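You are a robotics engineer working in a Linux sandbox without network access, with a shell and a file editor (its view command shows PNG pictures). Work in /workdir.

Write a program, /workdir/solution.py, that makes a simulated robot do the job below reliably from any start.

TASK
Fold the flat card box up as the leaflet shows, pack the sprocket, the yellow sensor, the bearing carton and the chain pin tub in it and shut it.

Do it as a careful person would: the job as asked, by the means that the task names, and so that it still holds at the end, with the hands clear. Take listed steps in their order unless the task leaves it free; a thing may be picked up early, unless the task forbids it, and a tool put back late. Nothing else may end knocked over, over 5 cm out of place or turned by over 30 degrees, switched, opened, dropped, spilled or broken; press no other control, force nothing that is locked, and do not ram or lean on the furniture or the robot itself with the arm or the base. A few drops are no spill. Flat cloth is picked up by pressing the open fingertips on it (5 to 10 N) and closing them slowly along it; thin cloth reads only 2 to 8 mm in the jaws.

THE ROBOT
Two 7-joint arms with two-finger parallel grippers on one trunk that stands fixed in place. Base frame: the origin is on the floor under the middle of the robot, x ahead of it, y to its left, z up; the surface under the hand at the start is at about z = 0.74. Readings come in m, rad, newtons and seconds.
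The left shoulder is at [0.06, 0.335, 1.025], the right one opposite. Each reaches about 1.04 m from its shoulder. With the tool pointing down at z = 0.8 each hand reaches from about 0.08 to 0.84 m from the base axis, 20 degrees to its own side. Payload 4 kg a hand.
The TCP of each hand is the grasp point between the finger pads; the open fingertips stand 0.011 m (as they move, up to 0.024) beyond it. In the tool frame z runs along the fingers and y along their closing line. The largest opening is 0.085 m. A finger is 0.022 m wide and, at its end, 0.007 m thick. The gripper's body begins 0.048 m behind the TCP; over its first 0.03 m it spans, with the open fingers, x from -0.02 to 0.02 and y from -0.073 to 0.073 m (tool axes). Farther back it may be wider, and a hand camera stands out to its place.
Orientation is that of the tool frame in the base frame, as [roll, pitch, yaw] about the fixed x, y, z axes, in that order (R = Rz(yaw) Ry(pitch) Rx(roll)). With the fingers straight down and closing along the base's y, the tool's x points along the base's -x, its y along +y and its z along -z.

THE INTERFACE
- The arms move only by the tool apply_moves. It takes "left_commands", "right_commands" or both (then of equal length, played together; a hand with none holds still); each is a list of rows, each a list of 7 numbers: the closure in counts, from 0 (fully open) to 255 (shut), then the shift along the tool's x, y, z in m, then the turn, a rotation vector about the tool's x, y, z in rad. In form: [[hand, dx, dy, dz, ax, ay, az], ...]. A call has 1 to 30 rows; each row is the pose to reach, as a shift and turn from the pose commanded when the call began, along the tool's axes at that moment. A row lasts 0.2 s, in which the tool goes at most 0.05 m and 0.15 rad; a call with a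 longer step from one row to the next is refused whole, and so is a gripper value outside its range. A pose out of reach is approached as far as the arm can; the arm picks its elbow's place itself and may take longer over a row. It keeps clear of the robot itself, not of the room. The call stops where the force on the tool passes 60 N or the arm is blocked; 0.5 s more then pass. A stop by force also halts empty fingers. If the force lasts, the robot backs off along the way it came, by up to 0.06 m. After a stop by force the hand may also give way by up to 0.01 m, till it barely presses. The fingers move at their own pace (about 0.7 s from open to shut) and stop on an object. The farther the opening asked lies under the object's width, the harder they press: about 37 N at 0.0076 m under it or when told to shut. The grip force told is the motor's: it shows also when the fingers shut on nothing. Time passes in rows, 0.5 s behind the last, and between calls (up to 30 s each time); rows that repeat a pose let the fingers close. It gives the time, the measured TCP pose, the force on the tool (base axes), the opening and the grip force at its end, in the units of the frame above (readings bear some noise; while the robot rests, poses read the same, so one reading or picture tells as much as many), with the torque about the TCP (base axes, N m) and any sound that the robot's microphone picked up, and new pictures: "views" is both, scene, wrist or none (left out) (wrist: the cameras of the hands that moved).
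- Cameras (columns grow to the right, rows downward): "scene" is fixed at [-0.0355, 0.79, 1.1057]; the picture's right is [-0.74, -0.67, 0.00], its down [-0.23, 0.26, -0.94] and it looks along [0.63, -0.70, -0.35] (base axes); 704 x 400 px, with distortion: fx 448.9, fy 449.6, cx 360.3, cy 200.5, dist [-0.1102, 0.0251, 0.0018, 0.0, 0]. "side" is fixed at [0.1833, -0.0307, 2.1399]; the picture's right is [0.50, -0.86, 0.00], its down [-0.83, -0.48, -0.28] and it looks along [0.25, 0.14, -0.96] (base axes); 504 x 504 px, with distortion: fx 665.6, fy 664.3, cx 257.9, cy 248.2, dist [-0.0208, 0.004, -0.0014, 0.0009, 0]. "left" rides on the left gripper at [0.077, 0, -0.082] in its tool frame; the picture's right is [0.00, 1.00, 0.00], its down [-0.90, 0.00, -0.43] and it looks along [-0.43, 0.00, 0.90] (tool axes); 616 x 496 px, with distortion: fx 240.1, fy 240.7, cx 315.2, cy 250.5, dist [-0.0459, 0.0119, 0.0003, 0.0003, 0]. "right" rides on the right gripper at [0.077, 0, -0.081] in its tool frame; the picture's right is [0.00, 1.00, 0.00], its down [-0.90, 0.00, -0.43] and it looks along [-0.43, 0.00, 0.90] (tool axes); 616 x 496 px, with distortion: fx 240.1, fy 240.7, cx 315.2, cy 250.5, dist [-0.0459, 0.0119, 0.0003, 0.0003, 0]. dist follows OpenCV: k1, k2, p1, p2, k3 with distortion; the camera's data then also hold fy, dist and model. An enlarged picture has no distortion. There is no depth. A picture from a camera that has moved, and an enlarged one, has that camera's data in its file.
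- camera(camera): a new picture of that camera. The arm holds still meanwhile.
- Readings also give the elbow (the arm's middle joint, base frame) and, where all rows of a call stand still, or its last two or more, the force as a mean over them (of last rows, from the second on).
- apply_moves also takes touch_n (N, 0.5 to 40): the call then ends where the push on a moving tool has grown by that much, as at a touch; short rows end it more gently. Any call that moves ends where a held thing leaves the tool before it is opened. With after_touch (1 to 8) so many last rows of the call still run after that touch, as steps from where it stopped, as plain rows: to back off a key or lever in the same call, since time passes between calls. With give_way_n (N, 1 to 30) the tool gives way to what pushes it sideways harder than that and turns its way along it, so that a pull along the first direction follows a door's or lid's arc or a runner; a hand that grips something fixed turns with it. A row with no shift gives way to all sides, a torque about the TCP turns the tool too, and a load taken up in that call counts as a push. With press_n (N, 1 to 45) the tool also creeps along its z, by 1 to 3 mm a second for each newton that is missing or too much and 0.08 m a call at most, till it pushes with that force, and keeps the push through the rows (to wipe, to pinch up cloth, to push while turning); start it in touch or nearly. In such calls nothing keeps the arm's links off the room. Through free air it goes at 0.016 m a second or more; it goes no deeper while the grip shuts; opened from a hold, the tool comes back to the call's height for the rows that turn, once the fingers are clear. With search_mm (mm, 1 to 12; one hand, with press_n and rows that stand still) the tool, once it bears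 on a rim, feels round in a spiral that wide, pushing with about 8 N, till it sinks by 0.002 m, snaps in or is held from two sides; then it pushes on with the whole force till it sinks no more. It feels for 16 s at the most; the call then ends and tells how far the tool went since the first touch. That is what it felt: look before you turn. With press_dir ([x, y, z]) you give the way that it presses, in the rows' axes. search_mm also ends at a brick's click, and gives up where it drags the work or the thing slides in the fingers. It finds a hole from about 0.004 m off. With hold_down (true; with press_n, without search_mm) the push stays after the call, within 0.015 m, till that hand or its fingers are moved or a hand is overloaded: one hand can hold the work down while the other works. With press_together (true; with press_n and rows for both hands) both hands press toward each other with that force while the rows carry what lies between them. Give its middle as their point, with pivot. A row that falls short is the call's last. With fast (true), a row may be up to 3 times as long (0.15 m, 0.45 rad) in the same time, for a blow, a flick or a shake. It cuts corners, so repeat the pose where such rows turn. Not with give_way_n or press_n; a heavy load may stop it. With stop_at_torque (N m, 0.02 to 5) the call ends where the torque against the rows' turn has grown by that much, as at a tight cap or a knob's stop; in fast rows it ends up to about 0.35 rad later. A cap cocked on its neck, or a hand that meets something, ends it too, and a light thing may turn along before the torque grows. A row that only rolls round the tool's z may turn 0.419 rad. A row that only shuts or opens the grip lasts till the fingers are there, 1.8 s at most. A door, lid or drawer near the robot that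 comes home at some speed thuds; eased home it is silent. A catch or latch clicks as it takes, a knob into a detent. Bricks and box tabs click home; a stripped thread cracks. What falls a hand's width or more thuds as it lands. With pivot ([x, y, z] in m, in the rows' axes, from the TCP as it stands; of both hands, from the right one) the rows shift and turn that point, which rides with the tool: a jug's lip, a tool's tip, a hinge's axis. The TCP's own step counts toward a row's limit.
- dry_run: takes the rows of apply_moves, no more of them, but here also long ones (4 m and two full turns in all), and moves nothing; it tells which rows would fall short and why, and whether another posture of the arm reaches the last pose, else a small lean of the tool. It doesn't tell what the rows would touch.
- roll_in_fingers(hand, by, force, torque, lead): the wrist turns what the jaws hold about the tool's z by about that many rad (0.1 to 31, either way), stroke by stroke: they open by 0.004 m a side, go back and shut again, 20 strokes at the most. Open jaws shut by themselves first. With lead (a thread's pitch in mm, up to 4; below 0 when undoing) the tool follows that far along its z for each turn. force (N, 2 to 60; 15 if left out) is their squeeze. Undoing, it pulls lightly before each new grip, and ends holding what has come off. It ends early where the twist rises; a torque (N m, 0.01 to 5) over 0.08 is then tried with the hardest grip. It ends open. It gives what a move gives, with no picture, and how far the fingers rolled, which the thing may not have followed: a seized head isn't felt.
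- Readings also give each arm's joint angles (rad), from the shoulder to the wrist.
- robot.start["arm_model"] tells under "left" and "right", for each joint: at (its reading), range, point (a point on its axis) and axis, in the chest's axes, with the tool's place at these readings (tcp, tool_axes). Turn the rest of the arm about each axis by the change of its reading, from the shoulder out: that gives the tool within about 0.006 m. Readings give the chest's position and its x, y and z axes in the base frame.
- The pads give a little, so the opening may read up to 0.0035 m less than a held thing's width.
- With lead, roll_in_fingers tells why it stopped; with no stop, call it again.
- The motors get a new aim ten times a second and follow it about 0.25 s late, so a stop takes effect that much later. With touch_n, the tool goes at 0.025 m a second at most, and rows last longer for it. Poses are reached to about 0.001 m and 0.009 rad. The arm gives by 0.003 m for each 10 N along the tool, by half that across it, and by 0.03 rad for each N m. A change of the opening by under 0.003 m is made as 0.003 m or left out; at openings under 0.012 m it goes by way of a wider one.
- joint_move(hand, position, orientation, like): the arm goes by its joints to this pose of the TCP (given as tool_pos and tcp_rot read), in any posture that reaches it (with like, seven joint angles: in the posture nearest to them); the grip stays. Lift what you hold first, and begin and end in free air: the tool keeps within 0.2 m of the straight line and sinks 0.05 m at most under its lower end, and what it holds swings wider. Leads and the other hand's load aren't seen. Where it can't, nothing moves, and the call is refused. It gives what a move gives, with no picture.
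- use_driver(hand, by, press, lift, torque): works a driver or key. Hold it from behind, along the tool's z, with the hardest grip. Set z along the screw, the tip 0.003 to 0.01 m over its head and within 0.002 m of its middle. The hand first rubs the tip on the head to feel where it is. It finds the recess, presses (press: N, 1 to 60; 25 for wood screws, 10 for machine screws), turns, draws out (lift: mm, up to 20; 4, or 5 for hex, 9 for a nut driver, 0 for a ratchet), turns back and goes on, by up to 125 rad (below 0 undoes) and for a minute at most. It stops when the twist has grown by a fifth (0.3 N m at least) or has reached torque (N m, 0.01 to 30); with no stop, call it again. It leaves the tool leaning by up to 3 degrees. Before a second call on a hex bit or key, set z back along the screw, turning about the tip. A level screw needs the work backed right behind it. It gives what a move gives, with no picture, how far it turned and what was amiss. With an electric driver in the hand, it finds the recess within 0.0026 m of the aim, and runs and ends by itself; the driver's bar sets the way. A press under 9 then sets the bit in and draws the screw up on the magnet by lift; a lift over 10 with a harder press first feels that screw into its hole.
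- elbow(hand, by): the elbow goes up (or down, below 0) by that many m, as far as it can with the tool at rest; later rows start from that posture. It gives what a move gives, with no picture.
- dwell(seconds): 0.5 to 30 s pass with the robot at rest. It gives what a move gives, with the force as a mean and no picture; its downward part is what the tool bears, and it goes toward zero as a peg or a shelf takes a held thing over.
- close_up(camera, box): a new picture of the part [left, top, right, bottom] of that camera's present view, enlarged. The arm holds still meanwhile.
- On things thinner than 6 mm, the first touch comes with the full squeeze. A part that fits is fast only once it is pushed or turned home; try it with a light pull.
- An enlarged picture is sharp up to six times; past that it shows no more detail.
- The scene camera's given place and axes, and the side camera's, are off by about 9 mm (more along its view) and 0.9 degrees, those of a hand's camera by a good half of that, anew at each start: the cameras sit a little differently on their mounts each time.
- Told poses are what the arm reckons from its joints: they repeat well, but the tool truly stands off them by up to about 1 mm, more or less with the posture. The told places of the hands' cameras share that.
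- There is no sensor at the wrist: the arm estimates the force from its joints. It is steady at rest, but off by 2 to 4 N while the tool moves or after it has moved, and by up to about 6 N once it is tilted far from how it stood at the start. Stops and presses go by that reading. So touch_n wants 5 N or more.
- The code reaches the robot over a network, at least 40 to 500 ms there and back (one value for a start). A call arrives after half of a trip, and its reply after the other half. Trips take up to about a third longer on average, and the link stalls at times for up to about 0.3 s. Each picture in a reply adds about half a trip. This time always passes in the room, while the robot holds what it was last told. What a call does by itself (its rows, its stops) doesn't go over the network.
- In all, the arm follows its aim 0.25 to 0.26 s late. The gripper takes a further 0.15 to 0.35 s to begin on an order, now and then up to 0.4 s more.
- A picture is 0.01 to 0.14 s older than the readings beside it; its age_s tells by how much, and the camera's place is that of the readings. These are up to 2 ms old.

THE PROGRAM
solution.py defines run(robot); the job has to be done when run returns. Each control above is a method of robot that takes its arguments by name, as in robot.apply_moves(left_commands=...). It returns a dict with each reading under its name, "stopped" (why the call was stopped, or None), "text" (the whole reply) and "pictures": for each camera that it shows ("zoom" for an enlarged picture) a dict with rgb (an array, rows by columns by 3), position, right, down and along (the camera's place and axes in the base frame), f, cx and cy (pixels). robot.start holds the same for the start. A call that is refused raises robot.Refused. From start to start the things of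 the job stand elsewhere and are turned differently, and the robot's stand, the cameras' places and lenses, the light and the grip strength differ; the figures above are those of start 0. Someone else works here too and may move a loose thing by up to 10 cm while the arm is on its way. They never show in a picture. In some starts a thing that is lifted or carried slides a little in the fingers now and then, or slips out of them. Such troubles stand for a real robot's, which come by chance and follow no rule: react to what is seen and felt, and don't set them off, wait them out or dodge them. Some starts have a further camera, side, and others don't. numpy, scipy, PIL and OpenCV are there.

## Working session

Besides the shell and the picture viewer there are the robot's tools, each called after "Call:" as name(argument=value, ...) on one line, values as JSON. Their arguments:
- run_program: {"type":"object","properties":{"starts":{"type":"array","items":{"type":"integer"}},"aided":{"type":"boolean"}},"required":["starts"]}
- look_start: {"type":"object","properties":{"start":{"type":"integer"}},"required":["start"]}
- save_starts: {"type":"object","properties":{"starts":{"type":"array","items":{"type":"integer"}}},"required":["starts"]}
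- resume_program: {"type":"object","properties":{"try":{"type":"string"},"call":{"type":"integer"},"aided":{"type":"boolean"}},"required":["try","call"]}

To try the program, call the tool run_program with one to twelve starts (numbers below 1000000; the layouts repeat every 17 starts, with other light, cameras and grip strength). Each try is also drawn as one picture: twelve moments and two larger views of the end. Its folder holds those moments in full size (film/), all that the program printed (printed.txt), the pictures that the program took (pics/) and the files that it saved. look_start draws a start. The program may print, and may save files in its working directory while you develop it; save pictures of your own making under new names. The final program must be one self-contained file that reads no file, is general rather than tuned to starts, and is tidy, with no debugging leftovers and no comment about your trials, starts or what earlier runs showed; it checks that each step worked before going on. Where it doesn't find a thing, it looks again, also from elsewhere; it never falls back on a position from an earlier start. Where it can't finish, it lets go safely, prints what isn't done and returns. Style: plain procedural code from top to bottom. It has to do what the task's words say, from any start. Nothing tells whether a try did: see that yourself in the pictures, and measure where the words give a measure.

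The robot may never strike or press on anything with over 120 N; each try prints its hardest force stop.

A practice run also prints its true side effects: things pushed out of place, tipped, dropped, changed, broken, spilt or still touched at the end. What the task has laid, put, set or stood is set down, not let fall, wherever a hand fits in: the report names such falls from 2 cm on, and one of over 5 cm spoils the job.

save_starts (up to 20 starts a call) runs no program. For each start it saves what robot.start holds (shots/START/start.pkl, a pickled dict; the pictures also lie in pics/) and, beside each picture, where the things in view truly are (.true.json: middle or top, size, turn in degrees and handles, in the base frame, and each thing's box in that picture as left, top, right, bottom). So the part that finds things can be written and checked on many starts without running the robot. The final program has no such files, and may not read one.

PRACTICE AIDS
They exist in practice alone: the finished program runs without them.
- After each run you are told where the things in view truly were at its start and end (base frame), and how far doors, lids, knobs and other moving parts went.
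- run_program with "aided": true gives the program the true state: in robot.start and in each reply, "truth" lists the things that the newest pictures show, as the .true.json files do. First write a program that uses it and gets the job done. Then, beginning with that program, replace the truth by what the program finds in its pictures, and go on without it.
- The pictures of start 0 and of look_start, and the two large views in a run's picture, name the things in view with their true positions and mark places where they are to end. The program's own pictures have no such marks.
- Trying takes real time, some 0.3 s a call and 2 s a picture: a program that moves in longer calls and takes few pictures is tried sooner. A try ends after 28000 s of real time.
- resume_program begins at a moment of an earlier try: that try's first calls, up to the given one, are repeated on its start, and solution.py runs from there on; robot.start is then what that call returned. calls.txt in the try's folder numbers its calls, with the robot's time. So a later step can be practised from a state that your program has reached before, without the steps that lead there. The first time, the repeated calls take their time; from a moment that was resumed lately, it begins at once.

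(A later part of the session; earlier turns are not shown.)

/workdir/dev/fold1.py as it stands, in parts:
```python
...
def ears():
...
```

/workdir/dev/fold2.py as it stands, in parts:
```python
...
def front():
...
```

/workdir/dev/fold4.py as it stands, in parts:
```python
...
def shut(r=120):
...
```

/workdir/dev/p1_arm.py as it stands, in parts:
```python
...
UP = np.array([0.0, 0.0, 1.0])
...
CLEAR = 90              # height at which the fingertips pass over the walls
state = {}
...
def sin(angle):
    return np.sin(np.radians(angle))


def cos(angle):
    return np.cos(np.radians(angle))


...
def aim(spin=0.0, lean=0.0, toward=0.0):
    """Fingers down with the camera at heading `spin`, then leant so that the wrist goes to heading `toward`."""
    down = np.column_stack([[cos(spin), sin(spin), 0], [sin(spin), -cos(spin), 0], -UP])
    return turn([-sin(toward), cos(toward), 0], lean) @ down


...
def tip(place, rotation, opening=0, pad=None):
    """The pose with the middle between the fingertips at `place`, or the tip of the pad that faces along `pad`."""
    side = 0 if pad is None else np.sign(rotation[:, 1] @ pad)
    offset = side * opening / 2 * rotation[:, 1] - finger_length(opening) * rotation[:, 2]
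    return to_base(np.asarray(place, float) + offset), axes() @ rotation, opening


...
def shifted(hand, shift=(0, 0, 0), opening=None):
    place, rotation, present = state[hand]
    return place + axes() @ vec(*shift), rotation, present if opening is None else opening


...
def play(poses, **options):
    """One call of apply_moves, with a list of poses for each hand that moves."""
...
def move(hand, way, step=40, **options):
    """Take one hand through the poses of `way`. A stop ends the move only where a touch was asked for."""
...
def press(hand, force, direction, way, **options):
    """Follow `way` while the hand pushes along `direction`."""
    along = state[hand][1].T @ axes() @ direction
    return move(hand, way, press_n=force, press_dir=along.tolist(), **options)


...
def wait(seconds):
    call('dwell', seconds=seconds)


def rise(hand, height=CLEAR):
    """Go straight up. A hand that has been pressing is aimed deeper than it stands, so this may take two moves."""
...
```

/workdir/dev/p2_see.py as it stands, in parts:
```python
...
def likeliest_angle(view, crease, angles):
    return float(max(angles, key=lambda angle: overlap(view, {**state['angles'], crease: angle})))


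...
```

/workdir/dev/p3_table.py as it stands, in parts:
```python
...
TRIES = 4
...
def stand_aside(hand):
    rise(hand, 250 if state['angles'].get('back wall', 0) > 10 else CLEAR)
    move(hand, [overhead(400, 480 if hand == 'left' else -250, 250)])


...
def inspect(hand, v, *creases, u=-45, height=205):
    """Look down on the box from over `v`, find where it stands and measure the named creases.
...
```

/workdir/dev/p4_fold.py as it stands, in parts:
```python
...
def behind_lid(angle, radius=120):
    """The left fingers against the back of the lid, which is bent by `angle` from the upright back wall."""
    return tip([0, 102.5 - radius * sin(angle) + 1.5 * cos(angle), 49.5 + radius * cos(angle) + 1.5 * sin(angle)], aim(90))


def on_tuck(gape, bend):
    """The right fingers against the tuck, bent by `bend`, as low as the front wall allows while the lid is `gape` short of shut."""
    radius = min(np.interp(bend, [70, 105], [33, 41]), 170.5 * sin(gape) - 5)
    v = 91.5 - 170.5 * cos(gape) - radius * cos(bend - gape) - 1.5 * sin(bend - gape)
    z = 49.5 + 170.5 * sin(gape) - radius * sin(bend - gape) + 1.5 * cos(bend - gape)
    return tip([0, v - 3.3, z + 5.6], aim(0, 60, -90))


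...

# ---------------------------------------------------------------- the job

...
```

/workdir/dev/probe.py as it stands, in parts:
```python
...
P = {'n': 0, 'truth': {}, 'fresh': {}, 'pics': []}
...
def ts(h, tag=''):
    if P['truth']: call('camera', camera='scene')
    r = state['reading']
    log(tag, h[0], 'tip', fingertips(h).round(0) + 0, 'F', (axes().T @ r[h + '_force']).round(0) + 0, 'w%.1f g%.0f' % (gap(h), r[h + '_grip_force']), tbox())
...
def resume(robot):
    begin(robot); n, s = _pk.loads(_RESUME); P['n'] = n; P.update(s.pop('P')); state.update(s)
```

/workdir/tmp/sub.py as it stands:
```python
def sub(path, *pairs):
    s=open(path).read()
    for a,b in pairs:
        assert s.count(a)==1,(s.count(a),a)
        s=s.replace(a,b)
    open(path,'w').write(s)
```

Call:
resume_program(try="075_start145", call=437, aided=true)

```text
start 145: the program crashed; ended at 1294 s after 95 calls; force stops 0; side effects: none; picture: runs/081_start145/film.png
truly, at the start (base frame, m): flat card box middle [0.483, 0.163, 0.741], turned 24.0 degrees; sprocket middle [0.518, -0.147, 0.752], turned 112.0 degrees; flat card box inside top [0.482, 0.165, 0.743], turned 24.0 degrees; yellow sensor middle [0.571, -0.069, 0.75], turned -80.0 degrees; bearing carton middle [0.48, -0.268, 0.75], turned 56.0 degrees; chain pin tub middle [0.654, -0.276, 0.753], turned -14.0 degrees; flat card box right side middle [0.589, 0.21, 0.741], turned to 0.0 degrees (shut 90.0, open 0.0); flat card box front wall middle [0.529, 0.057, 0.741], turned to -0.0 degrees (shut 90.0, open 0.0); flat card box wall top middle [0.54, 0.032, 0.741], turned to -0.0 degrees (shut 90.0, open 0.0); flat card box right front ear middle [0.636, 0.102, 0.741], turned to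 -0.0 degrees (shut 90.0, open 0.0); flat card box back wall middle [0.436, 0.269, 0.741], turned to -0.0 degrees (shut 90.0, open 0.0); flat card box left side middle [0.377, 0.117, 0.741], turned to 0.0 degrees (shut 90.0, open 0.0); flat card box inner wall middle [0.551, 0.008, 0.741], turned to 0.0 degrees (shut 90.0, open 0.0); flat card box right back ear middle [0.542, 0.315, 0.741], turned to 0.0 degrees (shut 90.0, open 0.0); flat card box left front ear middle [0.424, 0.009, 0.741], turned to -0.0 degrees (shut 90.0, open 0.0); leaflet middle [0.801, 0.19, 0.873], turned -88.0 degrees
truly, at the end (base frame, m): flat card box middle [0.501, 0.192, 0.741], turned 1.0 degrees; sprocket middle [0.457, 0.224, 0.755], turned 158.0 degrees; flat card box inside top [0.501, 0.194, 0.743], turned 1.0 degrees; yellow sensor middle [0.545, 0.231, 0.753], turned -90.0 degrees; bearing carton middle [0.466, 0.152, 0.753], turned -180.0 degrees; chain pin tub middle [0.543, 0.156, 0.756], turned 33.0 degrees; flat card box lid flap middle [0.5, 0.277, 0.956], turned to 64.9 degrees (shut 90.0, open 0.0); flat card box left lid wing middle [0.413, 0.286, 0.865], turned to 89.6 degrees (shut 90.0, open 0.0); flat card box lid middle [0.5, 0.306, 0.864], turned to 47.5 degrees (shut 90.0, open 0.0); flat card box right lid wing middle [0.586, 0.287, 0.865], turned to 94.2 degrees (shut 90.0, open 0.0); flat card box left back ear middle [0.435, 0.28, 0.766], turned to 89.1 degrees (shut 90.0, open 0.0); flat card box back wall middle [0.5, 0.3, 0.76], turned to 48.8 degrees (shut 90.0, open 0.0); flat card box right back ear middle [0.565, 0.281, 0.766], turned to 88.6 degrees (shut 90.0, open 0.0); flat card box left side middle [0.409, 0.191, 0.766], turned to 89.3 degrees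 (shut 90.0, open 0.0); flat card box right side middle [0.593, 0.193, 0.766], turned to 89.3 degrees (shut 90.0, open 0.0); flat card box wall top middle [0.502, 0.104, 0.789], turned to 91.3 degrees (shut 90.0, open 0.0)
truly, parts that move: flat card box right side turns from 90 (shut) to 0 (open) degrees: 0 at the start, 0 to 89.3 on the way, 89.3 at the end; flat card box front wall turns from 90 (shut) to 0 (open) degrees: -0 at the start, -0 to 89.4 on the way, 89.4 at the end; flat card box wall top turns from 90 (shut) to 0 (open) degrees: -0 at the start, -0 to 91.4 on the way, 91.3 at the end; flat card box right front ear turns from 90 (shut) to 0 (open) degrees: -0 at the start, -0 to -0 on the way, -0 at the end; flat card box back wall turns from 90 (shut) to 0 (open) degrees: -0 at the start, -0 to 87.8 on the way, 48.8 at the end; flat card box left side turns from 90 (shut) to 0 (open) degrees: 0 at the start, 0 to 89.3 on the way, 89.3 at the end; flat card box inner wall turns from 90 (shut) to 0 (open) degrees: 0 at the start, 0 to 90.4 on the way, 87.8 at the end; flat card box right back ear turns from 90 (shut) to 0 (open) degrees: 0 at the start, 0 to 89.3 on the way, 88.6 at the end
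Traceback (most recent call last):
  File "solution.py", line 1231, in run
    shut_box()
    ~~~~~~~~^^
  File "solution.py", line 1104, in shut_box
    raise RuntimeError('the lid does not stay shut')
RuntimeError: the lid does not stay shut
```

```bash
cd /workdir && ./lg
```

```text
== runs/081_start145
#437 1081s angle 80.0
#439 1083s inspect r ok [502.3 136.7 -0 ] err[0 1] y0.0 true: FW=89.4 WT=88.8 IW=90.3 BW=86.1 lid=80.6 tuck=88.0 NS=89.1 NW=89.6 FS=89.1 FBE=89.3 FW=95.0
#444 1096s tuck r tip [0 -74 61] F [1 1 -1] w0.0 g19 err[0 9] y0.0 true:
#446 1099s in r tip [1 -77 60] F [2 3 -2] w0.0 g20 err[0 9] y0.0 true:
#448 1103s STOP 5 (left hand): touch
#449 1103s down l tip [0 -16 80] F [-2 1 6] w0.0 g14 err[0 9] y0.0 true:
#457 1126s inspect l ok [503.4 145.2 -0.5] err[-1 1] y0.5 true:
#458 1126s lid seen 80.0 l tip [49 -8 230] F [1 -1 -1] w84.8 g0 err[-1 1] y0.5 true:
#462 1134s inspect r ok [501.8 145.2 0 ] err[0 1] y-0.0 true:
#467 1147s tuck r tip [0 -71 61] F [1 2 -2] w0.0 g16 err[-1 14] y-0.0 true:
#469 1150s in r tip [0 -76 60] F [2 2 -2] w0.0 g16 err[-1 13] y-0.0 true:
#471 1154s STOP 4 (left hand): touch
#472 1154s down l tip [1 -15 81] F [-3 2 5] w0.0 g14 err[0 13] y-0.0 true: WT=90.0 IW=89.2
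#480 1176s inspect l ok [503 157 -0.4] err[-1 1] y0.4 true:
#481 1176s lid seen 80.0 l tip [49 -11 229] F [-1 0 0] w85.2 g0 err[-1 1] y0.4 true:
#485 1185s inspect r ok [501.2 157 0.1] err[1 1] y-0.1 true:
#489 1199s moved flat card box [-1 15 0] since #488
#490 1199s tuck r tip [1 -67 62] F [1 1 0] w0.0 g20 err[0 16] y-0.1 true: tuck=86.7
#492 1203s in r tip [1 -73 61] F [1 2 -2] w0.0 g20 err[0 17] y-0.1 true: tuck=85.9
#494 1207s STOP 5 (left hand): touch
#495 1207s down l tip [1 -13 81] F [-2 0 0] w0.0 g14 err[0 17] y-0.1 true: WT=91.0 IW=88.2 tuck=65.0
#503 1229s inspect l ok [502.9 172.4 -0.2] err[-2 2] y0.2 true: BW=48.8 lid=47.6 FBE=88.5
#504 1229s lid seen 2.0 l tip [48 -15 229] F [-2 0 1] w85.2 g0 err[-2 2] y0.2 true:
#508 1238s inspect r ok [501.2 172.5 0.3] err[0 1] y-0.3 true: NBE=89.1
#513 1254s shut 68 l tip [0 -8 96] F [-1 1 0] w0.0 g14 err[0 -3] y-0.3 true: BW=87.8 lid=69.7 FBE=89.3
#515 1260s moved flat card box [0 22 0] since #514
#515 1260s moved sprocket [-1 22 0] since #514
#515 1260s moved yellow sensor [-1 23 0] since #514
#515 1260s moved bearing carton [0 22 0] since #514
#515 1260s moved chain pin tub [-1 22 0] since #514
#516 1260s tuck r tip [0 -62 77] F [-1 -1 -2] w0.0 g20 err[0 19] y-0.3 true: BW=85.4 lid=75.7 tuck=86.9
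#518 1263s in r tip [0 -71 62] F [2 3 -1] w0.0 g19 err[0 19] y0.7 true: BW=86.2 lid=80.7 FW=94.2
#520 1267s STOP 4 (left hand): touch
#521 1267s down l tip [1 -14 81] F [-1 -1 0] w0.0 g14 err[0 19] y0.7 true: BW=87.1 tuck=65.0
#529 1289s inspect l ok [502.7 190.9 0.1] err[-2 1] y0.9 true: BW=82.9 lid=47.5 FBE=88.6
#530 1289s lid seen 2.0 l tip [48 -18 230] F [-1 -1 1] w84.8 g0 err[-2 1] y0.9 true:
    raise RuntimeError('the lid does not stay shut')
RuntimeError: the lid does not stay shut
```

```bash
cd /workdir && python3 - <<'E'
import sys; sys.path.insert(0,'tmp')
from sub import sub
sub('dev/p4_fold.py',("np.interp(bend, [70, 105], [33, 41]), 170.5 * sin(gape) - 5)","np.interp(bend, [50, 74, 110], [33, 43, 32]), 170.5 * sin(gape) - 7)"))
E
./mk 075_start145 437
```

```text
ok
```

Call:
resume_program(try="075_start145", call=437, aided=true)

```text
start 145: the program ran to its end; ended at 1188 s after 49 calls; force stops 0; side effects: none; picture: runs/082_start145/film.png
truly, at the start (base frame, m): flat card box middle [0.483, 0.163, 0.741], turned 24.0 degrees; sprocket middle [0.518, -0.147, 0.752], turned 112.0 degrees; flat card box inside top [0.482, 0.165, 0.743], turned 24.0 degrees; yellow sensor middle [0.571, -0.069, 0.75], turned -80.0 degrees; bearing carton middle [0.48, -0.268, 0.75], turned 56.0 degrees; chain pin tub middle [0.654, -0.276, 0.753], turned -14.0 degrees; flat card box right side middle [0.589, 0.21, 0.741], turned to 0.0 degrees (shut 90.0, open 0.0); flat card box front wall middle [0.529, 0.057, 0.741], turned to -0.0 degrees (shut 90.0, open 0.0); flat card box wall top middle [0.54, 0.032, 0.741], turned to -0.0 degrees (shut 90.0, open 0.0); flat card box right front ear middle [0.636, 0.102, 0.741],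 turned to -0.0 degrees (shut 90.0, open 0.0); flat card box back wall middle [0.436, 0.269, 0.741], turned to -0.0 degrees (shut 90.0, open 0.0); flat card box left side middle [0.377, 0.117, 0.741], turned to 0.0 degrees (shut 90.0, open 0.0); flat card box inner wall middle [0.551, 0.008, 0.741], turned to 0.0 degrees (shut 90.0, open 0.0); flat card box right back ear middle [0.542, 0.315, 0.741], turned to 0.0 degrees (shut 90.0, open 0.0); flat card box left front ear middle [0.424, 0.009, 0.741], turned to -0.0 degrees (shut 90.0, open 0.0); leaflet middle [0.801, 0.19, 0.873], turned -88.0 degrees
truly, at the end (base frame, m): flat card box middle [0.502, 0.144, 0.741], turned 0.0 degrees; flat card box inside top [0.502, 0.146, 0.743], turned 0.0 degrees; flat card box back wall middle [0.502, 0.237, 0.766], turned to 87.4 degrees (shut 90.0, open 0.0); flat card box right back ear middle [0.567, 0.233, 0.766], turned to 89.4 degrees (shut 90.0, open 0.0); flat card box wall top middle [0.502, 0.055, 0.79], turned to 88.7 degrees (shut 90.0, open 0.0); flat card box front wall middle [0.502, 0.052, 0.766], turned to 89.4 degrees (shut 90.0, open 0.0); flat card box inner wall middle [0.502, 0.059, 0.766], turned to 90.5 degrees (shut 90.0, open 0.0); flat card box lid flap middle [0.502, 0.064, 0.769], turned to 86.8 degrees (shut 90.0, open 0.0); flat card box lid middle [0.502, 0.151, 0.789], turned to 92.8 degrees (shut 90.0, open 0.0); flat card box left lid wing middle [0.415, 0.148, 0.771], turned to 89.6 degrees (shut 90.0, open 0.0); flat card box left side middle [0.41, 0.144, 0.766], turned to 89.2 degrees (shut 90.0, open 0.0); flat card box right front ear middle [0.565, 0.056, 0.766], turned to 89.6 degrees (shut 90.0, open 0.0); flat card box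 right lid wing middle [0.588, 0.148, 0.771], turned to 94.1 degrees (shut 90.0, open 0.0)
truly, parts that move: flat card box right side turns from 90 (shut) to 0 (open) degrees: 0 at the start, 0 to 89.2 on the way, 89.2 at the end; flat card box front wall turns from 90 (shut) to 0 (open) degrees: -0 at the start, -0 to 89.4 on the way, 89.4 at the end; flat card box wall top turns from 90 (shut) to 0 (open) degrees: -0 at the start, -0 to 88.8 on the way, 88.7 at the end; flat card box right front ear turns from 90 (shut) to 0 (open) degrees: -0 at the start, -0 to 89.6 on the way, 89.6 at the end; flat card box back wall turns from 90 (shut) to 0 (open) degrees: -0 at the start, -0 to 87.7 on the way, 87.4 at the end; flat card box left side turns from 90 (shut) to 0 (open) degrees: 0 at the start, 0 to 89.2 on the way, 89.2 at the end; flat card box inner wall turns from 90 (shut) to 0 (open) degrees: 0 at the start, 0 to 90.5 on the way, 90.5 at the end; flat card box right back ear turns from 90 (shut) to 0 (open) degrees: 0 at the start, 0 to 89.4 on the way, 89.4 at the end
```

```bash
cd /workdir && ./lg
```

```text
== runs/082_start145
#437 1081s angle 80.0
#439 1083s inspect r ok [502.2 136.7 0 ] err[0 1] y-0.0 true: FW=89.4 WT=88.8 IW=90.3 BW=86.1 lid=80.6 tuck=88.0 NS=89.1 NW=89.6 FS=89.1 FBE=89.3 FW=95.0
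#444 1096s tuck r tip [0 -75 70] F [1 1 -2] w0.0 g19 err[-1 8] y-0.0 true: tuck=80.9
#446 1099s in r tip [0 -78 62] F [2 1 -2] w0.0 g19 err[0 8] y-0.0 true: tuck=79.9
#448 1103s STOP 4 (left hand): touch
#449 1103s down l tip [1 -15 78] F [-1 0 0] w0.0 g14 err[0 8] y-0.0 true: BW=87.3 tuck=65.0
#457 1125s inspect l ok [503.4 144 -0.6] err[-1 1] y0.6 true: BW=48.7 lid=47.4 FBE=88.4
#458 1125s lid seen 2.0 l tip [49 -7 229] F [0 -1 1] w84.8 g0 err[-1 1] y0.6 true:
#462 1133s inspect r ok [502.4 144.4 0.1] err[0 1] y-0.1 true: NBE=89.0
#467 1148s shut 68 l tip [0 -9 96] F [1 0 0] w0.0 g16 err[-1 -3] y-0.1 true: BW=87.7 lid=70.0 FBE=89.3
#470 1153s tuck r tip [1 -71 85] F [2 -2 -4] w0.0 g19 err[0 -3] y-0.1 true: BW=84.8 lid=72.4 tuck=108.2
#472 1156s in r tip [0 -78 60] F [1 -1 -4] w0.0 g19 err[0 0] y-0.1 true: BW=86.5 lid=83.4 tuck=102.9 FW=94.1
#475 1160s down l tip [0 -18 51] F [-1 0 4] w0.0 g14 err[0 0] y-0.1 true: BW=87.4 lid=92.7 tuck=86.9
#483 1183s inspect l ok [503.7 143.3 -0.2] err[-2 1] y0.2 true: FFE=89.6
#484 1183s lid seen 90.0 l tip [49 1 229] F [-2 -2 0] w85.2 g0 err[-2 1] y0.2 true:
```

```bash
cd /workdir && python3 - <<'E'
s=open('dev/p4_fold.py').read()
a=s.index('def on_tuck('); b=s.index('# ---------------------------------------------------------------- the job')
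new='''def before_box(v, z):
    """The right fingers pointing at the box from the front."""
    return tip([0, v, z], aim(0, 60, -90))


def on_tuck(gape, bend):
    """The right fingers against the tuck, bent by `bend`, while the lid is `gape` short of shut.

    They rise along the tuck as it bends, which wedges the lid against the left hand, so that the box cannot slide away.
    """
    radius = min(np.interp(bend, [50, 74, 110], [33, 43, 32]), 170.5 * sin(gape) - 7)
    v = 91.5 - 170.5 * cos(gape) - radius * cos(bend - gape) - 1.5 * sin(bend - gape)
    z = 49.5 + 170.5 * sin(gape) - radius * sin(bend - gape) + 1.5 * cos(bend - gape)
    return before_box(v - 3.3, z + 5.6)


def swing_lid():
    """Swing the lid most of the way over with the left hand while the right one backs the box.

    A lid that has been bent before is pushed low on the back wall first, or its wings would land on the ears.
    """
    upright = aim(90)
    move('right', [before_box(-125, CLEAR), before_box(-125, 33), before_box(-97.5, 33)])
    rise('left', 220)
    move('left', [tip([0, 335, 220], upright), tip([0, 335, 50], upright)])
    if state['angles'].get('lid', 0) > 25:
        move('left', [tip([0, v, z], upright) for v, z in ((150, 30), (104, 30), (104, 53))], step=20)
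        move('left', [behind_lid(55, 15), behind_lid(68, 40), behind_lid(68)], step=12)
    else:
        move('left', [tip([0, 103.5 + 218 * cos(a), 218 * sin(a) - 50 + a / 5], upright) for a in range(25, 91, 5)], step=20)
        move('left', [behind_lid(a, np.interp(a, [0, 60], [140, 120])) for a in range(5, 69, 7)], step=12)
    ts('left', 'shut 68')
    move('right', [before_box(-122, 38), before_box(-125, 88)])


def free_tuck():
    """Nudge a tuck that has caught on the front wall, so that the lid springs up against the left hand."""
    move('right', [before_box(-125, 130), before_box(-125, 61)])
    move('left', [behind_lid(40, 180), behind_lid(68)])
    move('right', [before_box(-90, 61), before_box(-83, 61), before_box(-81, 70), before_box(-83, 82), before_box(-125, 88)], step=4)
    ts('right', 'freed')


def tuck_in(bend):
    """Steer the tuck well down behind the front wall with the right hand, and press the lid home with the left."""
    move('right', [on_tuck(22, angle) for angle in np.linspace(50, bend, 6)], step=8)
    ts('right', 'tuck')
    gapes = np.linspace(22, 9, 11)
    play({'left': [behind_lid(90 - gape) for gape in gapes], 'right': [on_tuck(gape, bend) for gape in gapes]})
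    ts('right', 'in')
    move('right', [shifted('right', (0, -40, 10))], step=8)
    move('left', [behind_lid(86), behind_lid(90.6)], step=4, touch_n=20)
    ts('left', 'down')
    wait(5)
    move('left', [shifted('left', 60 * UP)], step=10)


def shut_box():
    for attempt in range(TRIES):
        inspect('right', -30, height=260)
        if state['angles'].get('lid', 0) > 66:
            free_tuck()
        else:
            swing_lid()
        tuck_in(110 + 4 * attempt)
        stand_aside('right')
        state['angles'].update({'back wall': 88, 'lid': 92, 'tuck': 87})
        state['loose'].clear()
        rise('left', 250)
        wait(5)
        seen = any(inspect('left', 0, u=50, height=230) for _ in range(2))
        angle = state['angles']['lid'] = likeliest_angle(state['view'], 'lid', range(0, 93, 2))
        ts('left', 'lid seen %s' % angle)
        stand_aside('left')
        if seen and angle > 86:
            return
        if angle <= 66:
            state['angles'].update({'back wall': 50, 'lid': 50, 'tuck': 64})
        state['loose'] = {'back wall', 'lid', 'tuck', 'near wing', 'far wing'}
    raise RuntimeError('the lid does not stay shut')


'''
open('dev/p4_fold.py','w').write(s[:a]+new+s[b:])
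E
./mk 075_start145 437
```

```text
ok
```

Call:
resume_program(try="075_start145", call=437, aided=true)

```text
start 145: the program crashed; ended at 1312 s after 102 calls; force stops 0; side effects: none; picture: runs/083_start145/film.png
truly, at the start (base frame, m): flat card box middle [0.483, 0.163, 0.741], turned 24.0 degrees; sprocket middle [0.518, -0.147, 0.752], turned 112.0 degrees; flat card box inside top [0.482, 0.165, 0.743], turned 24.0 degrees; yellow sensor middle [0.571, -0.069, 0.75], turned -80.0 degrees; bearing carton middle [0.48, -0.268, 0.75], turned 56.0 degrees; chain pin tub middle [0.654, -0.276, 0.753], turned -14.0 degrees; flat card box right side middle [0.589, 0.21, 0.741], turned to 0.0 degrees (shut 90.0, open 0.0); flat card box front wall middle [0.529, 0.057, 0.741], turned to -0.0 degrees (shut 90.0, open 0.0); flat card box wall top middle [0.54, 0.032, 0.741], turned to -0.0 degrees (shut 90.0, open 0.0); flat card box right front ear middle [0.636, 0.102, 0.741], turned to -0.0 degrees (shut 90.0, open 0.0); flat card box back wall middle [0.436, 0.269, 0.741], turned to -0.0 degrees (shut 90.0, open 0.0); flat card box left side middle [0.377, 0.117, 0.741], turned to 0.0 degrees (shut 90.0, open 0.0); flat card box inner wall middle [0.551, 0.008, 0.741], turned to 0.0 degrees (shut 90.0, open 0.0); flat card box right back ear middle [0.542, 0.315, 0.741], turned to 0.0 degrees (shut 90.0, open 0.0); flat card box left front ear middle [0.424, 0.009, 0.741], turned to -0.0 degrees (shut 90.0, open 0.0); leaflet middle [0.801, 0.19, 0.873], turned -88.0 degrees
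truly, at the end (base frame, m): flat card box middle [0.502, 0.182, 0.741], turned 0.0 degrees; sprocket middle [0.459, 0.216, 0.755], turned 157.0 degrees; flat card box inside top [0.502, 0.184, 0.743], turned 0.0 degrees; yellow sensor middle [0.546, 0.223, 0.753], turned -90.0 degrees; bearing carton middle [0.467, 0.141, 0.753], turned -180.0 degrees; chain pin tub middle [0.544, 0.145, 0.756], turned 33.0 degrees; flat card box lid flap middle [0.502, 0.252, 0.964], turned to 2.9 degrees (shut 90.0, open 0.0); flat card box left lid wing middle [0.414, 0.262, 0.86], turned to 89.6 degrees (shut 90.0, open 0.0); flat card box lid middle [0.502, 0.281, 0.862], turned to 55.3 degrees (shut 90.0, open 0.0); flat card box left back ear middle [0.437, 0.271, 0.766], turned to 88.2 degrees (shut 90.0, open 0.0); flat card box right lid wing middle [0.587, 0.263, 0.86], turned to 93.6 degrees (shut 90.0, open 0.0); flat card box back wall middle [0.502, 0.29, 0.76], turned to 50.3 degrees (shut 90.0, open 0.0); flat card box right back ear middle [0.566, 0.272, 0.766], turned to 88.1 degrees (shut 90.0, open 0.0); flat card box left side middle [0.41, 0.182, 0.766], turned to 89.1 degrees (shut 90.0, open 0.0); flat card box wall top middle [0.502, 0.094, 0.79], turned to 88.4 degrees (shut 90.0, open 0.0); flat card box right side middle [0.594, 0.183, 0.766], turned to 89.1 degrees (shut 90.0, open 0.0)
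truly, parts that move: flat card box right side turns from 90 (shut) to 0 (open) degrees: 0 at the start, 0 to 89.1 on the way, 89.1 at the end; flat card box front wall turns from 90 (shut) to 0 (open) degrees: -0 at the start, -0 to 89.4 on the way, 89.4 at the end; flat card box wall top turns from 90 (shut) to 0 (open) degrees: -0 at the start, -0 to 88.8 on the way, 88.4 at the end; flat card box right front ear turns from 90 (shut) to 0 (open) degrees: -0 at the start, -0 to -0 on the way, -0 at the end; flat card box back wall turns from 90 (shut) to 0 (open) degrees: -0 at the start, -0 to 88.4 on the way, 50.3 at the end; flat card box left side turns from 90 (shut) to 0 (open) degrees: 0 at the start, 0 to 89.1 on the way, 89.1 at the end; flat card box inner wall turns from 90 (shut) to 0 (open) degrees: 0 at the start, 0 to 90.7 on the way, 90.7 at the end; flat card box right back ear turns from 90 (shut) to 0 (open) degrees: 0 at the start, 0 to 89.5 on the way, 88.1 at the end
Traceback (most recent call last):
  File "solution.py", line 1244, in run
    shut_box()
    ~~~~~~~~^^
  File "solution.py", line 1117, in shut_box
    raise RuntimeError('the lid does not stay shut')
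RuntimeError: the lid does not stay shut
```

```bash
cd /workdir && ./lg; cat > dev/r1.py <<'E'
def run(robot):
    resume(robot)
    P['truth'] = {'x': 1}
    shut_box()
E
./mk 075_start145 416
```

```text
== runs/083_start145
#437 1081s angle 80.0
#439 1083s inspect r ok [502.3 136.7 -0 ] err[0 1] y0.0 true: FW=89.4 WT=88.8 IW=90.3 BW=86.1 lid=80.6 tuck=88.0 NS=89.1 NW=89.6 FS=89.1 FBE=89.3 FW=95.0
#443 1097s freed r tip [0 -125 88] F [1 3 -2] w0.0 g19 err[0 1] y0.0 true:
#445 1101s tuck r tip [1 -73 88] F [1 1 -1] w0.0 g19 err[0 3] y0.0 true: tuck=70.8
#447 1104s in r tip [1 -77 63] F [1 2 2] w0.0 g19 err[0 6] y0.0 true: BW=87.0 lid=88.0 tuck=45.7
#450 1108s down l tip [0 -17 54] F [-2 -1 10] w0.0 g15 err[0 6] y0.0 true: lid=91.1 tuck=11.2
#458 1131s inspect l ok [503.2 141.7 -0.5] err[-1 1] y0.5 true: BW=50.9 lid=55.7 tuck=26.1 FBE=88.1
#459 1131s lid seen 12.0 l tip [49 -4 229] F [0 0 0] w85.2 g0 err[-1 1] y0.5 true:
#463 1139s inspect r ok [501.6 142.2 0.1] err[0 1] y-0.1 true: NBE=88.3
#468 1154s shut 68 l tip [0 -9 96] F [-1 1 -1] w0.0 g14 err[0 -1] y-0.1 true: BW=85.0 lid=73.4 NBE=89.4 FBE=89.5
#471 1158s tuck r tip [1 -75 80] F [1 -6 -12] w0.0 g20 err[0 5] y-0.1 true: lid=71.1 tuck=85.2 FW=94.3
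#473 1162s in r tip [1 -79 55] F [3 -2 -8] w0.0 g19 err[0 5] y-0.1 true: BW=86.1 lid=78.0 tuck=86.0
#476 1166s down l tip [0 -19 53] F [-1 0 9] w0.0 g14 err[0 14] y-0.1 true: BW=88.1 lid=90.7 tuck=4.7
#484 1189s inspect l ok [503.9 154.6 -0.7] err[-1 1] y0.7 true: BW=50.8 lid=55.6 tuck=22.6 NBE=88.2 FBE=88.1
#485 1189s lid seen 12.0 l tip [48 -12 230] F [-1 0 0] w85.2 g0 err[-1 1] y0.7 true:
#489 1197s inspect r ok [503.5 154.8 -0.1] err[0 1] y0.1 true:
#494 1213s shut 68 l tip [1 -8 96] F [0 1 -1] w0.0 g14 err[-1 -3] y-0.9 true: BW=84.9 lid=72.8 NBE=89.3 FBE=89.4
#497 1218s tuck r tip [0 -70 87] F [1 -2 -1] w0.0 g20 err[-1 8] y0.1 true: lid=73.8 tuck=10.0
#499 1221s in r tip [-1 -75 62] F [1 4 -4] w0.0 g20 err[-1 13] y0.1 true: BW=87.0 lid=84.3 tuck=-17.0
#502 1225s down l tip [1 -17 53] F [-1 -1 7] w0.0 g14 err[-1 13] y0.1 true: BW=87.8 lid=91.2 tuck=1.4
#510 1248s inspect l ok [504.2 167.2 -0.7] err[-1 1] y0.7 true: BW=50.2 lid=55.3 tuck=5.4 FBE=88.1 FW=93.6
#511 1248s lid seen 6.0 l tip [50 -12 229] F [-1 -1 0] w84.8 g0 err[-1 1] y0.7 true:
#515 1256s inspect r ok [500 167.4 -0 ] err[3 1] y0.0 true: NBE=88.2
#520 1272s shut 68 l tip [0 -9 96] F [0 0 -1] w0.0 g19 err[2 -2] y0.0 true: BW=84.9 lid=73.0 NBE=89.4 FBE=89.4
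#523 1277s tuck r tip [0 -67 87] F [1 -1 -1] w0.0 g19 err[2 10] y0.0 true: lid=74.6 tuck=-7.0
#525 1280s in r tip [0 -73 62] F [2 1 -3] w0.0 g19 err[2 15] y0.0 true: BW=87.4 lid=84.2 tuck=-19.5
#528 1285s down l tip [1 -18 53] F [0 0 7] w0.0 g14 err[2 15] y0.0 true: lid=91.0 tuck=-1.3
#536 1308s inspect l ok [503.5 181 -0.1] err[-2 1] y0.1 true: BW=84.8 lid=55.3 tuck=2.9 NBE=88.2 FBE=88.1
#537 1308s lid seen 6.0 l tip [47 -14 230] F [-1 -1 0] w85.2 g0 err[-2 1] y0.1 true:
    raise RuntimeError('the lid does not stay shut')
RuntimeError: the lid does not stay shut
ok
```

Call:
resume_program(try="075_start145", call=416, aided=true)

```text
start 145: the program ran to its end; ended at 1085 s after 26 calls; force stops 0; side effects: none; picture: runs/084_start145/film.png
truly, at the start (base frame, m): flat card box middle [0.483, 0.163, 0.741], turned 24.0 degrees; sprocket middle [0.518, -0.147, 0.752], turned 112.0 degrees; flat card box inside top [0.482, 0.165, 0.743], turned 24.0 degrees; yellow sensor middle [0.571, -0.069, 0.75], turned -80.0 degrees; bearing carton middle [0.48, -0.268, 0.75], turned 56.0 degrees; chain pin tub middle [0.654, -0.276, 0.753], turned -14.0 degrees; flat card box right side middle [0.589, 0.21, 0.741], turned to 0.0 degrees (shut 90.0, open 0.0); flat card box front wall middle [0.529, 0.057, 0.741], turned to -0.0 degrees (shut 90.0, open 0.0); flat card box wall top middle [0.54, 0.032, 0.741], turned to -0.0 degrees (shut 90.0, open 0.0); flat card box right front ear middle [0.636, 0.102, 0.741], turned to -0.0 degrees (shut 90.0, open 0.0); flat card box back wall middle [0.436, 0.269, 0.741], turned to -0.0 degrees (shut 90.0, open 0.0); flat card box left side middle [0.377, 0.117, 0.741], turned to 0.0 degrees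 (shut 90.0, open 0.0); flat card box inner wall middle [0.551, 0.008, 0.741], turned to 0.0 degrees (shut 90.0, open 0.0); flat card box right back ear middle [0.542, 0.315, 0.741], turned to 0.0 degrees (shut 90.0, open 0.0); flat card box left front ear middle [0.424, 0.009, 0.741], turned to -0.0 degrees (shut 90.0, open 0.0); leaflet middle [0.801, 0.19, 0.873], turned -88.0 degrees
truly, at the end (base frame, m): flat card box middle [0.502, 0.137, 0.741], turned 0.0 degrees; sprocket middle [0.459, 0.172, 0.755], turned 157.0 degrees; flat card box inside top [0.502, 0.139, 0.743], turned 0.0 degrees; flat card box left back ear middle [0.437, 0.226, 0.766], turned to 89.4 degrees (shut 90.0, open 0.0); flat card box back wall middle [0.502, 0.23, 0.766], turned to 87.4 degrees (shut 90.0, open 0.0); flat card box wall top middle [0.502, 0.049, 0.79], turned to 88.8 degrees (shut 90.0, open 0.0); flat card box right back ear middle [0.567, 0.226, 0.766], turned to 89.4 degrees (shut 90.0, open 0.0); flat card box front wall middle [0.502, 0.046, 0.766], turned to 89.4 degrees (shut 90.0, open 0.0); flat card box inner wall middle [0.502, 0.053, 0.766], turned to 90.4 degrees (shut 90.0, open 0.0); flat card box lid flap middle [0.502, 0.057, 0.769], turned to 86.9 degrees (shut 90.0, open 0.0); flat card box lid middle [0.502, 0.145, 0.789], turned to 92.7 degrees (shut 90.0, open 0.0); flat card box left lid wing middle [0.415, 0.142, 0.771], turned to 89.6 degrees (shut 90.0, open 0.0); flat card box left side middle [0.41, 0.138, 0.766], turned to 89.2 degrees (shut 90.0, open 0.0); flat card box right lid wing middle [0.588, 0.141, 0.771], turned to 94.4 degrees (shut 90.0, open 0.0)
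truly, parts that move: flat card box right side turns from 90 (shut) to 0 (open) degrees: 0 at the start, 0 to 89.2 on the way, 89.2 at the end; flat card box front wall turns from 90 (shut) to 0 (open) degrees: -0 at the start, -0 to 89.4 on the way, 89.4 at the end; flat card box wall top turns from 90 (shut) to 0 (open) degrees: -0 at the start, -0 to 88.9 on the way, 88.8 at the end; flat card box right front ear turns from 90 (shut) to 0 (open) degrees: -0 at the start, -0 to -0 on the way, -0 at the end; flat card box back wall turns from 90 (shut) to 0 (open) degrees: -0 at the start, -0 to 90.5 on the way, 87.4 at the end; flat card box left side turns from 90 (shut) to 0 (open) degrees: 0 at the start, 0 to 89.2 on the way, 89.2 at the end; flat card box inner wall turns from 90 (shut) to 0 (open) degrees: 0 at the start, 0 to 90.4 on the way, 90.4 at the end; flat card box right back ear turns from 90 (shut) to 0 (open) degrees: 0 at the start, 0 to 89.6 on the way, 89.4 at the end
```

```bash
cd /workdir && ./lg
```

```text
== runs/084_start145
#418 1026s inspect r ok [500.3 137.4 -0.2] err[2 1] y0.2 true: FW=89.4 WT=88.9 IW=90.3 lid=-1.2 tuck=64.5 NS=89.1 NBE=89.0 NW=89.6 FS=89.1 FW=95.0
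#423 1044s shut 68 l tip [0 -9 96] F [-1 1 1] w0.0 g14 err[2 0] y0.2 true: BW=90.5 lid=67.2 FBE=89.6
#426 1049s tuck r tip [0 -73 86] F [1 -1 -2] w0.0 g19 err[2 0] y0.2 true: BW=88.9 lid=68.3 tuck=104.7
#428 1052s in r tip [0 -79 62] F [0 -2 -3] w0.0 g18 err[2 0] y0.2 true: BW=86.7 lid=83.2 tuck=98.7
#431 1056s down l tip [0 -17 50] F [-1 1 2] w0.0 g14 err[2 0] y0.2 true: BW=87.4 lid=92.7 tuck=86.9
#439 1079s inspect l ok [503.3 136.6 -0.5] err[-1 0] y0.5 true:
#440 1079s lid seen 90.0 l tip [47 0 230] F [-1 0 -1] w84.8 g0 err[-1 0] y0.5 true:
```

```bash
cd /workdir && python3 - <<'E'
s=open('dev/p4_fold.py').read()
a=s.index('def free_tuck('); b=s.index("        stand_aside('right')\n        state['angles'].update({'back wall': 88")
new='''def steer_tuck(bend):
    """Bend the tuck in with the right hand and lead it well down behind the front wall while the left hand lowers the lid."""
    move('right', [on_tuck(22, angle) for angle in np.linspace(50, bend, 6)], step=8)
    ts('right', 'tuck')
    gapes = np.linspace(22, 9, 11)
    play({'left': [behind_lid(90 - gape) for gape in gapes], 'right': [on_tuck(gape, bend) for gape in gapes]})
    ts('right', 'in')


def free_tuck():
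    """Bear on the lid near its hinge, which holds the box, and push in a tuck that has caught on the front wall."""
    move('right', [before_box(-125, 130), before_box(-125, 61)])
    move('left', [behind_lid(40, 180), behind_lid(50, 40), behind_lid(72, 40)])
    press('left', 12, -UP, [shifted('left')] * 8, hold_down=True)
    ts('left', 'bear')
    move('right', [before_box(-95, 61), before_box(-79, 61)], step=4)
    ts('right', 'freed')
    move('left', [behind_lid(50, 40), behind_lid(72), behind_lid(81)], step=12)


def press_lid():
    move('right', [shifted('right', (0, -40, 10))], step=8)
    move('left', [behind_lid(86), behind_lid(90.6)], step=4, touch_n=20)
    ts('left', 'down')
    wait(5)
    move('left', [shifted('left', 60 * UP)], step=10)


def shut_box():
    for attempt in range(TRIES):
        inspect('right', -30, height=260)
        if state['angles'].get('lid', 0) > 66:
            free_tuck()
        else:
            swing_lid()
            steer_tuck(110 + 4 * attempt)
        press_lid()
'''
open('dev/p4_fold.py','w').write(s[:a]+new+s[b:])
E
cat > dev/r1.py <<'E'
def run(robot):
    resume(robot)
    P['truth'] = {'x': 1}
    state['angles'].update({'back wall': 88, 'lid': 80, 'tuck': 87})
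    shut_box()
E
./mk 075_start145 437
```

```text
ok
```

Call:
resume_program(try="075_start145", call=437, aided=true)

```text
start 145: the program ran to its end; ended at 1298 s after 95 calls; force stops 0; side effects: none; picture: runs/085_start145/film.png
truly, at the start (base frame, m): flat card box middle [0.483, 0.163, 0.741], turned 24.0 degrees; sprocket middle [0.518, -0.147, 0.752], turned 112.0 degrees; flat card box inside top [0.482, 0.165, 0.743], turned 24.0 degrees; yellow sensor middle [0.571, -0.069, 0.75], turned -80.0 degrees; bearing carton middle [0.48, -0.268, 0.75], turned 56.0 degrees; chain pin tub middle [0.654, -0.276, 0.753], turned -14.0 degrees; flat card box right side middle [0.589, 0.21, 0.741], turned to 0.0 degrees (shut 90.0, open 0.0); flat card box front wall middle [0.529, 0.057, 0.741], turned to -0.0 degrees (shut 90.0, open 0.0); flat card box wall top middle [0.54, 0.032, 0.741], turned to -0.0 degrees (shut 90.0, open 0.0); flat card box right front ear middle [0.636, 0.102, 0.741], turned to -0.0 degrees (shut 90.0, open 0.0); flat card box back wall middle [0.436, 0.269, 0.741], turned to -0.0 degrees (shut 90.0, open 0.0); flat card box left side middle [0.377, 0.117, 0.741], turned to 0.0 degrees (shut 90.0, open 0.0); flat card box inner wall middle [0.551, 0.008, 0.741], turned to 0.0 degrees (shut 90.0, open 0.0); flat card box right back ear middle [0.542, 0.315, 0.741], turned to 0.0 degrees (shut 90.0, open 0.0); flat card box left front ear middle [0.424, 0.009, 0.741], turned to -0.0 degrees (shut 90.0, open 0.0); leaflet middle [0.801, 0.19, 0.873], turned -88.0 degrees
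truly, at the end (base frame, m): flat card box middle [0.505, 0.141, 0.741], turned 0.0 degrees; flat card box inside top [0.505, 0.143, 0.743], turned 0.0 degrees; flat card box back wall middle [0.506, 0.234, 0.766], turned to 87.4 degrees (shut 90.0, open 0.0); flat card box right back ear middle [0.57, 0.229, 0.766], turned to 89.4 degrees (shut 90.0, open 0.0); flat card box wall top middle [0.505, 0.053, 0.789], turned to 92.2 degrees (shut 90.0, open 0.0); flat card box front wall middle [0.505, 0.049, 0.766], turned to 89.4 degrees (shut 90.0, open 0.0); flat card box inner wall middle [0.505, 0.056, 0.766], turned to 87.0 degrees (shut 90.0, open 0.0); flat card box lid flap middle [0.505, 0.061, 0.768], turned to 86.5 degrees (shut 90.0, open 0.0); flat card box left lid wing middle [0.418, 0.145, 0.77], turned to 89.6 degrees (shut 90.0, open 0.0); flat card box lid middle [0.505, 0.148, 0.789], turned to 93.1 degrees (shut 90.0, open 0.0); flat card box left side middle [0.414, 0.141, 0.766], turned to 89.5 degrees (shut 90.0, open 0.0); flat card box right lid wing middle [0.591, 0.145, 0.77], turned to 94.1 degrees (shut 90.0, open 0.0)
truly, parts that move: flat card box right side turns from 90 (shut) to 0 (open) degrees: 0 at the start, 0 to 89.5 on the way, 89.5 at the end; flat card box front wall turns from 90 (shut) to 0 (open) degrees: -0 at the start, -0 to 89.4 on the way, 89.4 at the end; flat card box wall top turns from 90 (shut) to 0 (open) degrees: -0 at the start, -0 to 92.4 on the way, 92.2 at the end; flat card box right front ear turns from 90 (shut) to 0 (open) degrees: -0 at the start, -0 to -0 on the way, -0 at the end; flat card box back wall turns from 90 (shut) to 0 (open) degrees: -0 at the start, -0 to 88.2 on the way, 87.4 at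 the end; flat card box left side turns from 90 (shut) to 0 (open) degrees: 0 at the start, 0 to 89.5 on the way, 89.5 at the end; flat card box inner wall turns from 90 (shut) to 0 (open) degrees: 0 at the start, 0 to 90.4 on the way, 87 at the end; flat card box right back ear turns from 90 (shut) to 0 (open) degrees: 0 at the start, 0 to 90 on the way, 89.4 at the end
```

```bash
cd /workdir && ./lg
```

```text
== runs/085_start145
#439 1084s inspect r ok [502.1 136.8 0 ] err[0 1] y-0.0 true: FW=89.4 WT=88.8 IW=90.3 BW=86.1 lid=80.6 tuck=88.0 NS=89.1 NW=89.6 FS=89.1 FBE=89.3 FW=95.0
#443 1095s bear l tip [0 65 59] F [-3 1 12] w0.0 g14 err[0 1] y-0.0 true:
#445 1098s freed r tip [0 -81 61] F [0 -3 -1] w0.0 g18 err[0 1] y-0.0 true: tuck=88.9
#448 1106s STOP 5 (left hand): touch
#449 1106s down l tip [0 -16 78] F [-1 2 4] w0.0 g15 err[1 3] y-0.0 true: WT=91.1 IW=88.0 BW=87.4 lid=79.8 FBE=90.0
#457 1129s inspect l ok [504.4 139.2 -0.4] err[-1 1] y0.4 true: BW=86.2 lid=80.7 tuck=88.1 FBE=89.3
#458 1129s lid seen 80.0 l tip [48 -1 229] F [0 0 0] w85.2 g0 err[-1 1] y0.4 true:
#462 1136s inspect r ok [503.2 139.2 0.1] err[0 1] y-0.1 true:
#466 1146s bear l tip [0 65 59] F [-3 2 11] w0.0 g14 err[0 1] y-0.1 true:
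#468 1150s freed r tip [0 -81 61] F [0 -3 -2] w0.0 g14 err[1 1] y-0.1 true:
#471 1157s STOP 5 (left hand): touch
#472 1157s down l tip [1 -14 78] F [-3 1 6] w0.0 g14 err[1 3] y-0.1 true: WT=92.0 IW=87.2
#480 1179s inspect l ok [505.8 143.4 -0.2] err[-2 -1] y0.2 true:
#481 1179s lid seen 80.0 l tip [48 -5 229] F [0 1 0] w85.2 g0 err[-2 -1] y0.2 true:
#485 1188s inspect r ok [504.2 140.8 -0 ] err[0 1] y0.0 true:
#489 1198s bear l tip [0 65 59] F [-3 0 12] w0.0 g14 err[0 1] y0.0 true:
#491 1201s freed r tip [0 -81 62] F [0 -3 -1] w0.0 g20 err[1 1] y0.0 true: tuck=88.8
#494 1209s STOP 5 (left hand): touch
#495 1209s down l tip [1 -14 78] F [-3 2 5] w0.0 g14 err[1 3] y0.0 true: BW=87.2 lid=80.0
#503 1231s inspect l ok [505.9 143 -0.4] err[-1 1] y0.4 true: BW=48.9 lid=47.6 tuck=65.0 FBE=88.4
#504 1231s lid seen 2.0 l tip [48 -2 230] F [-1 -2 1] w85.2 g0 err[-1 1] y0.4 true:
#508 1240s inspect r ok [504.7 142.8 0.2] err[0 1] y-0.2 true: NBE=89.1
#513 1256s shut 68 l tip [0 -9 97] F [1 2 -1] w0.0 g14 err[0 -4] y-0.2 true: BW=87.8 lid=69.6 FBE=89.4
#516 1262s tuck r tip [0 -67 86] F [2 -1 -4] w0.0 g19 err[0 -3] y-0.2 true: BW=84.8 lid=72.3 tuck=118.6
#518 1265s in r tip [-1 -75 60] F [0 -2 -6] w0.0 g20 err[0 -2] y-0.2 true: BW=86.4 lid=82.6 tuck=115.2 FW=94.1
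#521 1269s down l tip [0 -18 50] F [1 0 2] w0.0 g15 err[0 -2] y-0.2 true: BW=87.4 lid=93.1 tuck=86.5
#529 1292s inspect l ok [506.9 140.5 -0.5] err[-2 1] y0.5 true:
#530 1292s lid seen 90.0 l tip [48 3 229] F [-1 -1 1] w84.8 g0 err[-2 1] y0.5 true:
```

```bash
cd /workdir && sed -i "s/before_box(-95, 61), before_box(-79, 61)/before_box(-95, 60), before_box(-73, 60)/; s/before_box(-125, 130), before_box(-125, 61)/before_box(-125, 130), before_box(-125, 60)/" dev/p4_fold.py && ./mk 075_start145 437
```

```text
ok
```

Call:
resume_program(try="075_start145", call=437, aided=true)

```text
start 145: the program ran to its end; ended at 1135 s after 23 calls; force stops 0; side effects: none; picture: runs/086_start145/film.png
truly, at the start (base frame, m): flat card box middle [0.483, 0.163, 0.741], turned 24.0 degrees; sprocket middle [0.518, -0.147, 0.752], turned 112.0 degrees; flat card box inside top [0.482, 0.165, 0.743], turned 24.0 degrees; yellow sensor middle [0.571, -0.069, 0.75], turned -80.0 degrees; bearing carton middle [0.48, -0.268, 0.75], turned 56.0 degrees; chain pin tub middle [0.654, -0.276, 0.753], turned -14.0 degrees; flat card box right side middle [0.589, 0.21, 0.741], turned to 0.0 degrees (shut 90.0, open 0.0); flat card box front wall middle [0.529, 0.057, 0.741], turned to -0.0 degrees (shut 90.0, open 0.0); flat card box wall top middle [0.54, 0.032, 0.741], turned to -0.0 degrees (shut 90.0, open 0.0); flat card box right front ear middle [0.636, 0.102, 0.741], turned to -0.0 degrees (shut 90.0, open 0.0); flat card box back wall middle [0.436, 0.269, 0.741], turned to -0.0 degrees (shut 90.0, open 0.0); flat card box left side middle [0.377, 0.117, 0.741], turned to 0.0 degrees (shut 90.0, open 0.0); flat card box inner wall middle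 [0.551, 0.008, 0.741], turned to 0.0 degrees (shut 90.0, open 0.0); flat card box right back ear middle [0.542, 0.315, 0.741], turned to 0.0 degrees (shut 90.0, open 0.0); flat card box left front ear middle [0.424, 0.009, 0.741], turned to -0.0 degrees (shut 90.0, open 0.0); leaflet middle [0.801, 0.19, 0.873], turned -88.0 degrees
truly, at the end (base frame, m): flat card box middle [0.502, 0.146, 0.741], turned 0.0 degrees; flat card box inside top [0.502, 0.147, 0.743], turned 0.0 degrees; flat card box back wall middle [0.502, 0.238, 0.766], turned to 87.5 degrees (shut 90.0, open 0.0); flat card box right back ear middle [0.567, 0.234, 0.766], turned to 89.6 degrees (shut 90.0, open 0.0); flat card box wall top middle [0.502, 0.057, 0.79], turned to 88.6 degrees (shut 90.0, open 0.0); flat card box front wall middle [0.502, 0.054, 0.766], turned to 89.4 degrees (shut 90.0, open 0.0); flat card box inner wall middle [0.502, 0.061, 0.766], turned to 90.6 degrees (shut 90.0, open 0.0); flat card box left lid wing middle [0.415, 0.15, 0.767], turned to 89.6 degrees (shut 90.0, open 0.0); flat card box lid middle [0.502, 0.153, 0.786], turned to 94.6 degrees (shut 90.0, open 0.0); flat card box left side middle [0.411, 0.146, 0.766], turned to 89.6 degrees (shut 90.0, open 0.0); flat card box lid flap middle [0.502, 0.066, 0.763], turned to 85.1 degrees (shut 90.0, open 0.0); flat card box right lid wing middle [0.588, 0.15, 0.767], turned to 94.4 degrees (shut 90.0, open 0.0)
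truly, parts that move: flat card box right side turns from 90 (shut) to 0 (open) degrees: 0 at the start, 0 to 89.6 on the way, 89.6 at the end; flat card box front wall turns from 90 (shut) to 0 (open) degrees: -0 at the start, -0 to 89.4 on the way, 89.4 at the end; flat card box wall top turns from 90 (shut) to 0 (open) degrees: -0 at the start, -0 to 88.8 on the way, 88.6 at the end; flat card box right front ear turns from 90 (shut) to 0 (open) degrees: -0 at the start, -0 to -0 on the way, -0 at the end; flat card box back wall turns from 90 (shut) to 0 (open) degrees: -0 at the start, -0 to 87.8 on the way, 87.5 at the end; flat card box left side turns from 90 (shut) to 0 (open) degrees: 0 at the start, 0 to 89.6 on the way, 89.6 at the end; flat card box inner wall turns from 90 (shut) to 0 (open) degrees: 0 at the start, 0 to 90.6 on the way, 90.6 at the end; flat card box right back ear turns from 90 (shut) to 0 (open) degrees: 0 at the start, 0 to 90 on the way, 89.6 at the end
```

```bash
cd /workdir && ./lg
```

```text
== runs/086_start145
#439 1084s inspect r ok [502.1 136.8 0 ] err[0 1] y-0.0 true: FW=89.4 WT=88.8 IW=90.3 BW=86.1 lid=80.6 tuck=88.0 NS=89.1 NW=89.6 FS=89.1 FBE=89.3 FW=95.0
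#443 1095s bear l tip [0 65 59] F [-2 0 12] w0.0 g14 err[0 1] y-0.0 true:
#445 1099s freed r tip [1 -75 58] F [1 -1 -4] w0.0 g19 err[1 1] y-0.0 true: lid=81.9 tuck=105.8
#449 1106s down l tip [1 -17 46] F [-1 -1 7] w0.0 g14 err[0 9] y-0.0 true: BW=87.8 lid=94.4 tuck=85.3
#457 1130s inspect l ok [503.3 145.1 -0.6] err[-1 1] y0.6 true:
#458 1130s lid seen 90.0 l tip [49 -8 229] F [-1 0 0] w85.2 g0 err[-1 1] y0.6 true:
```

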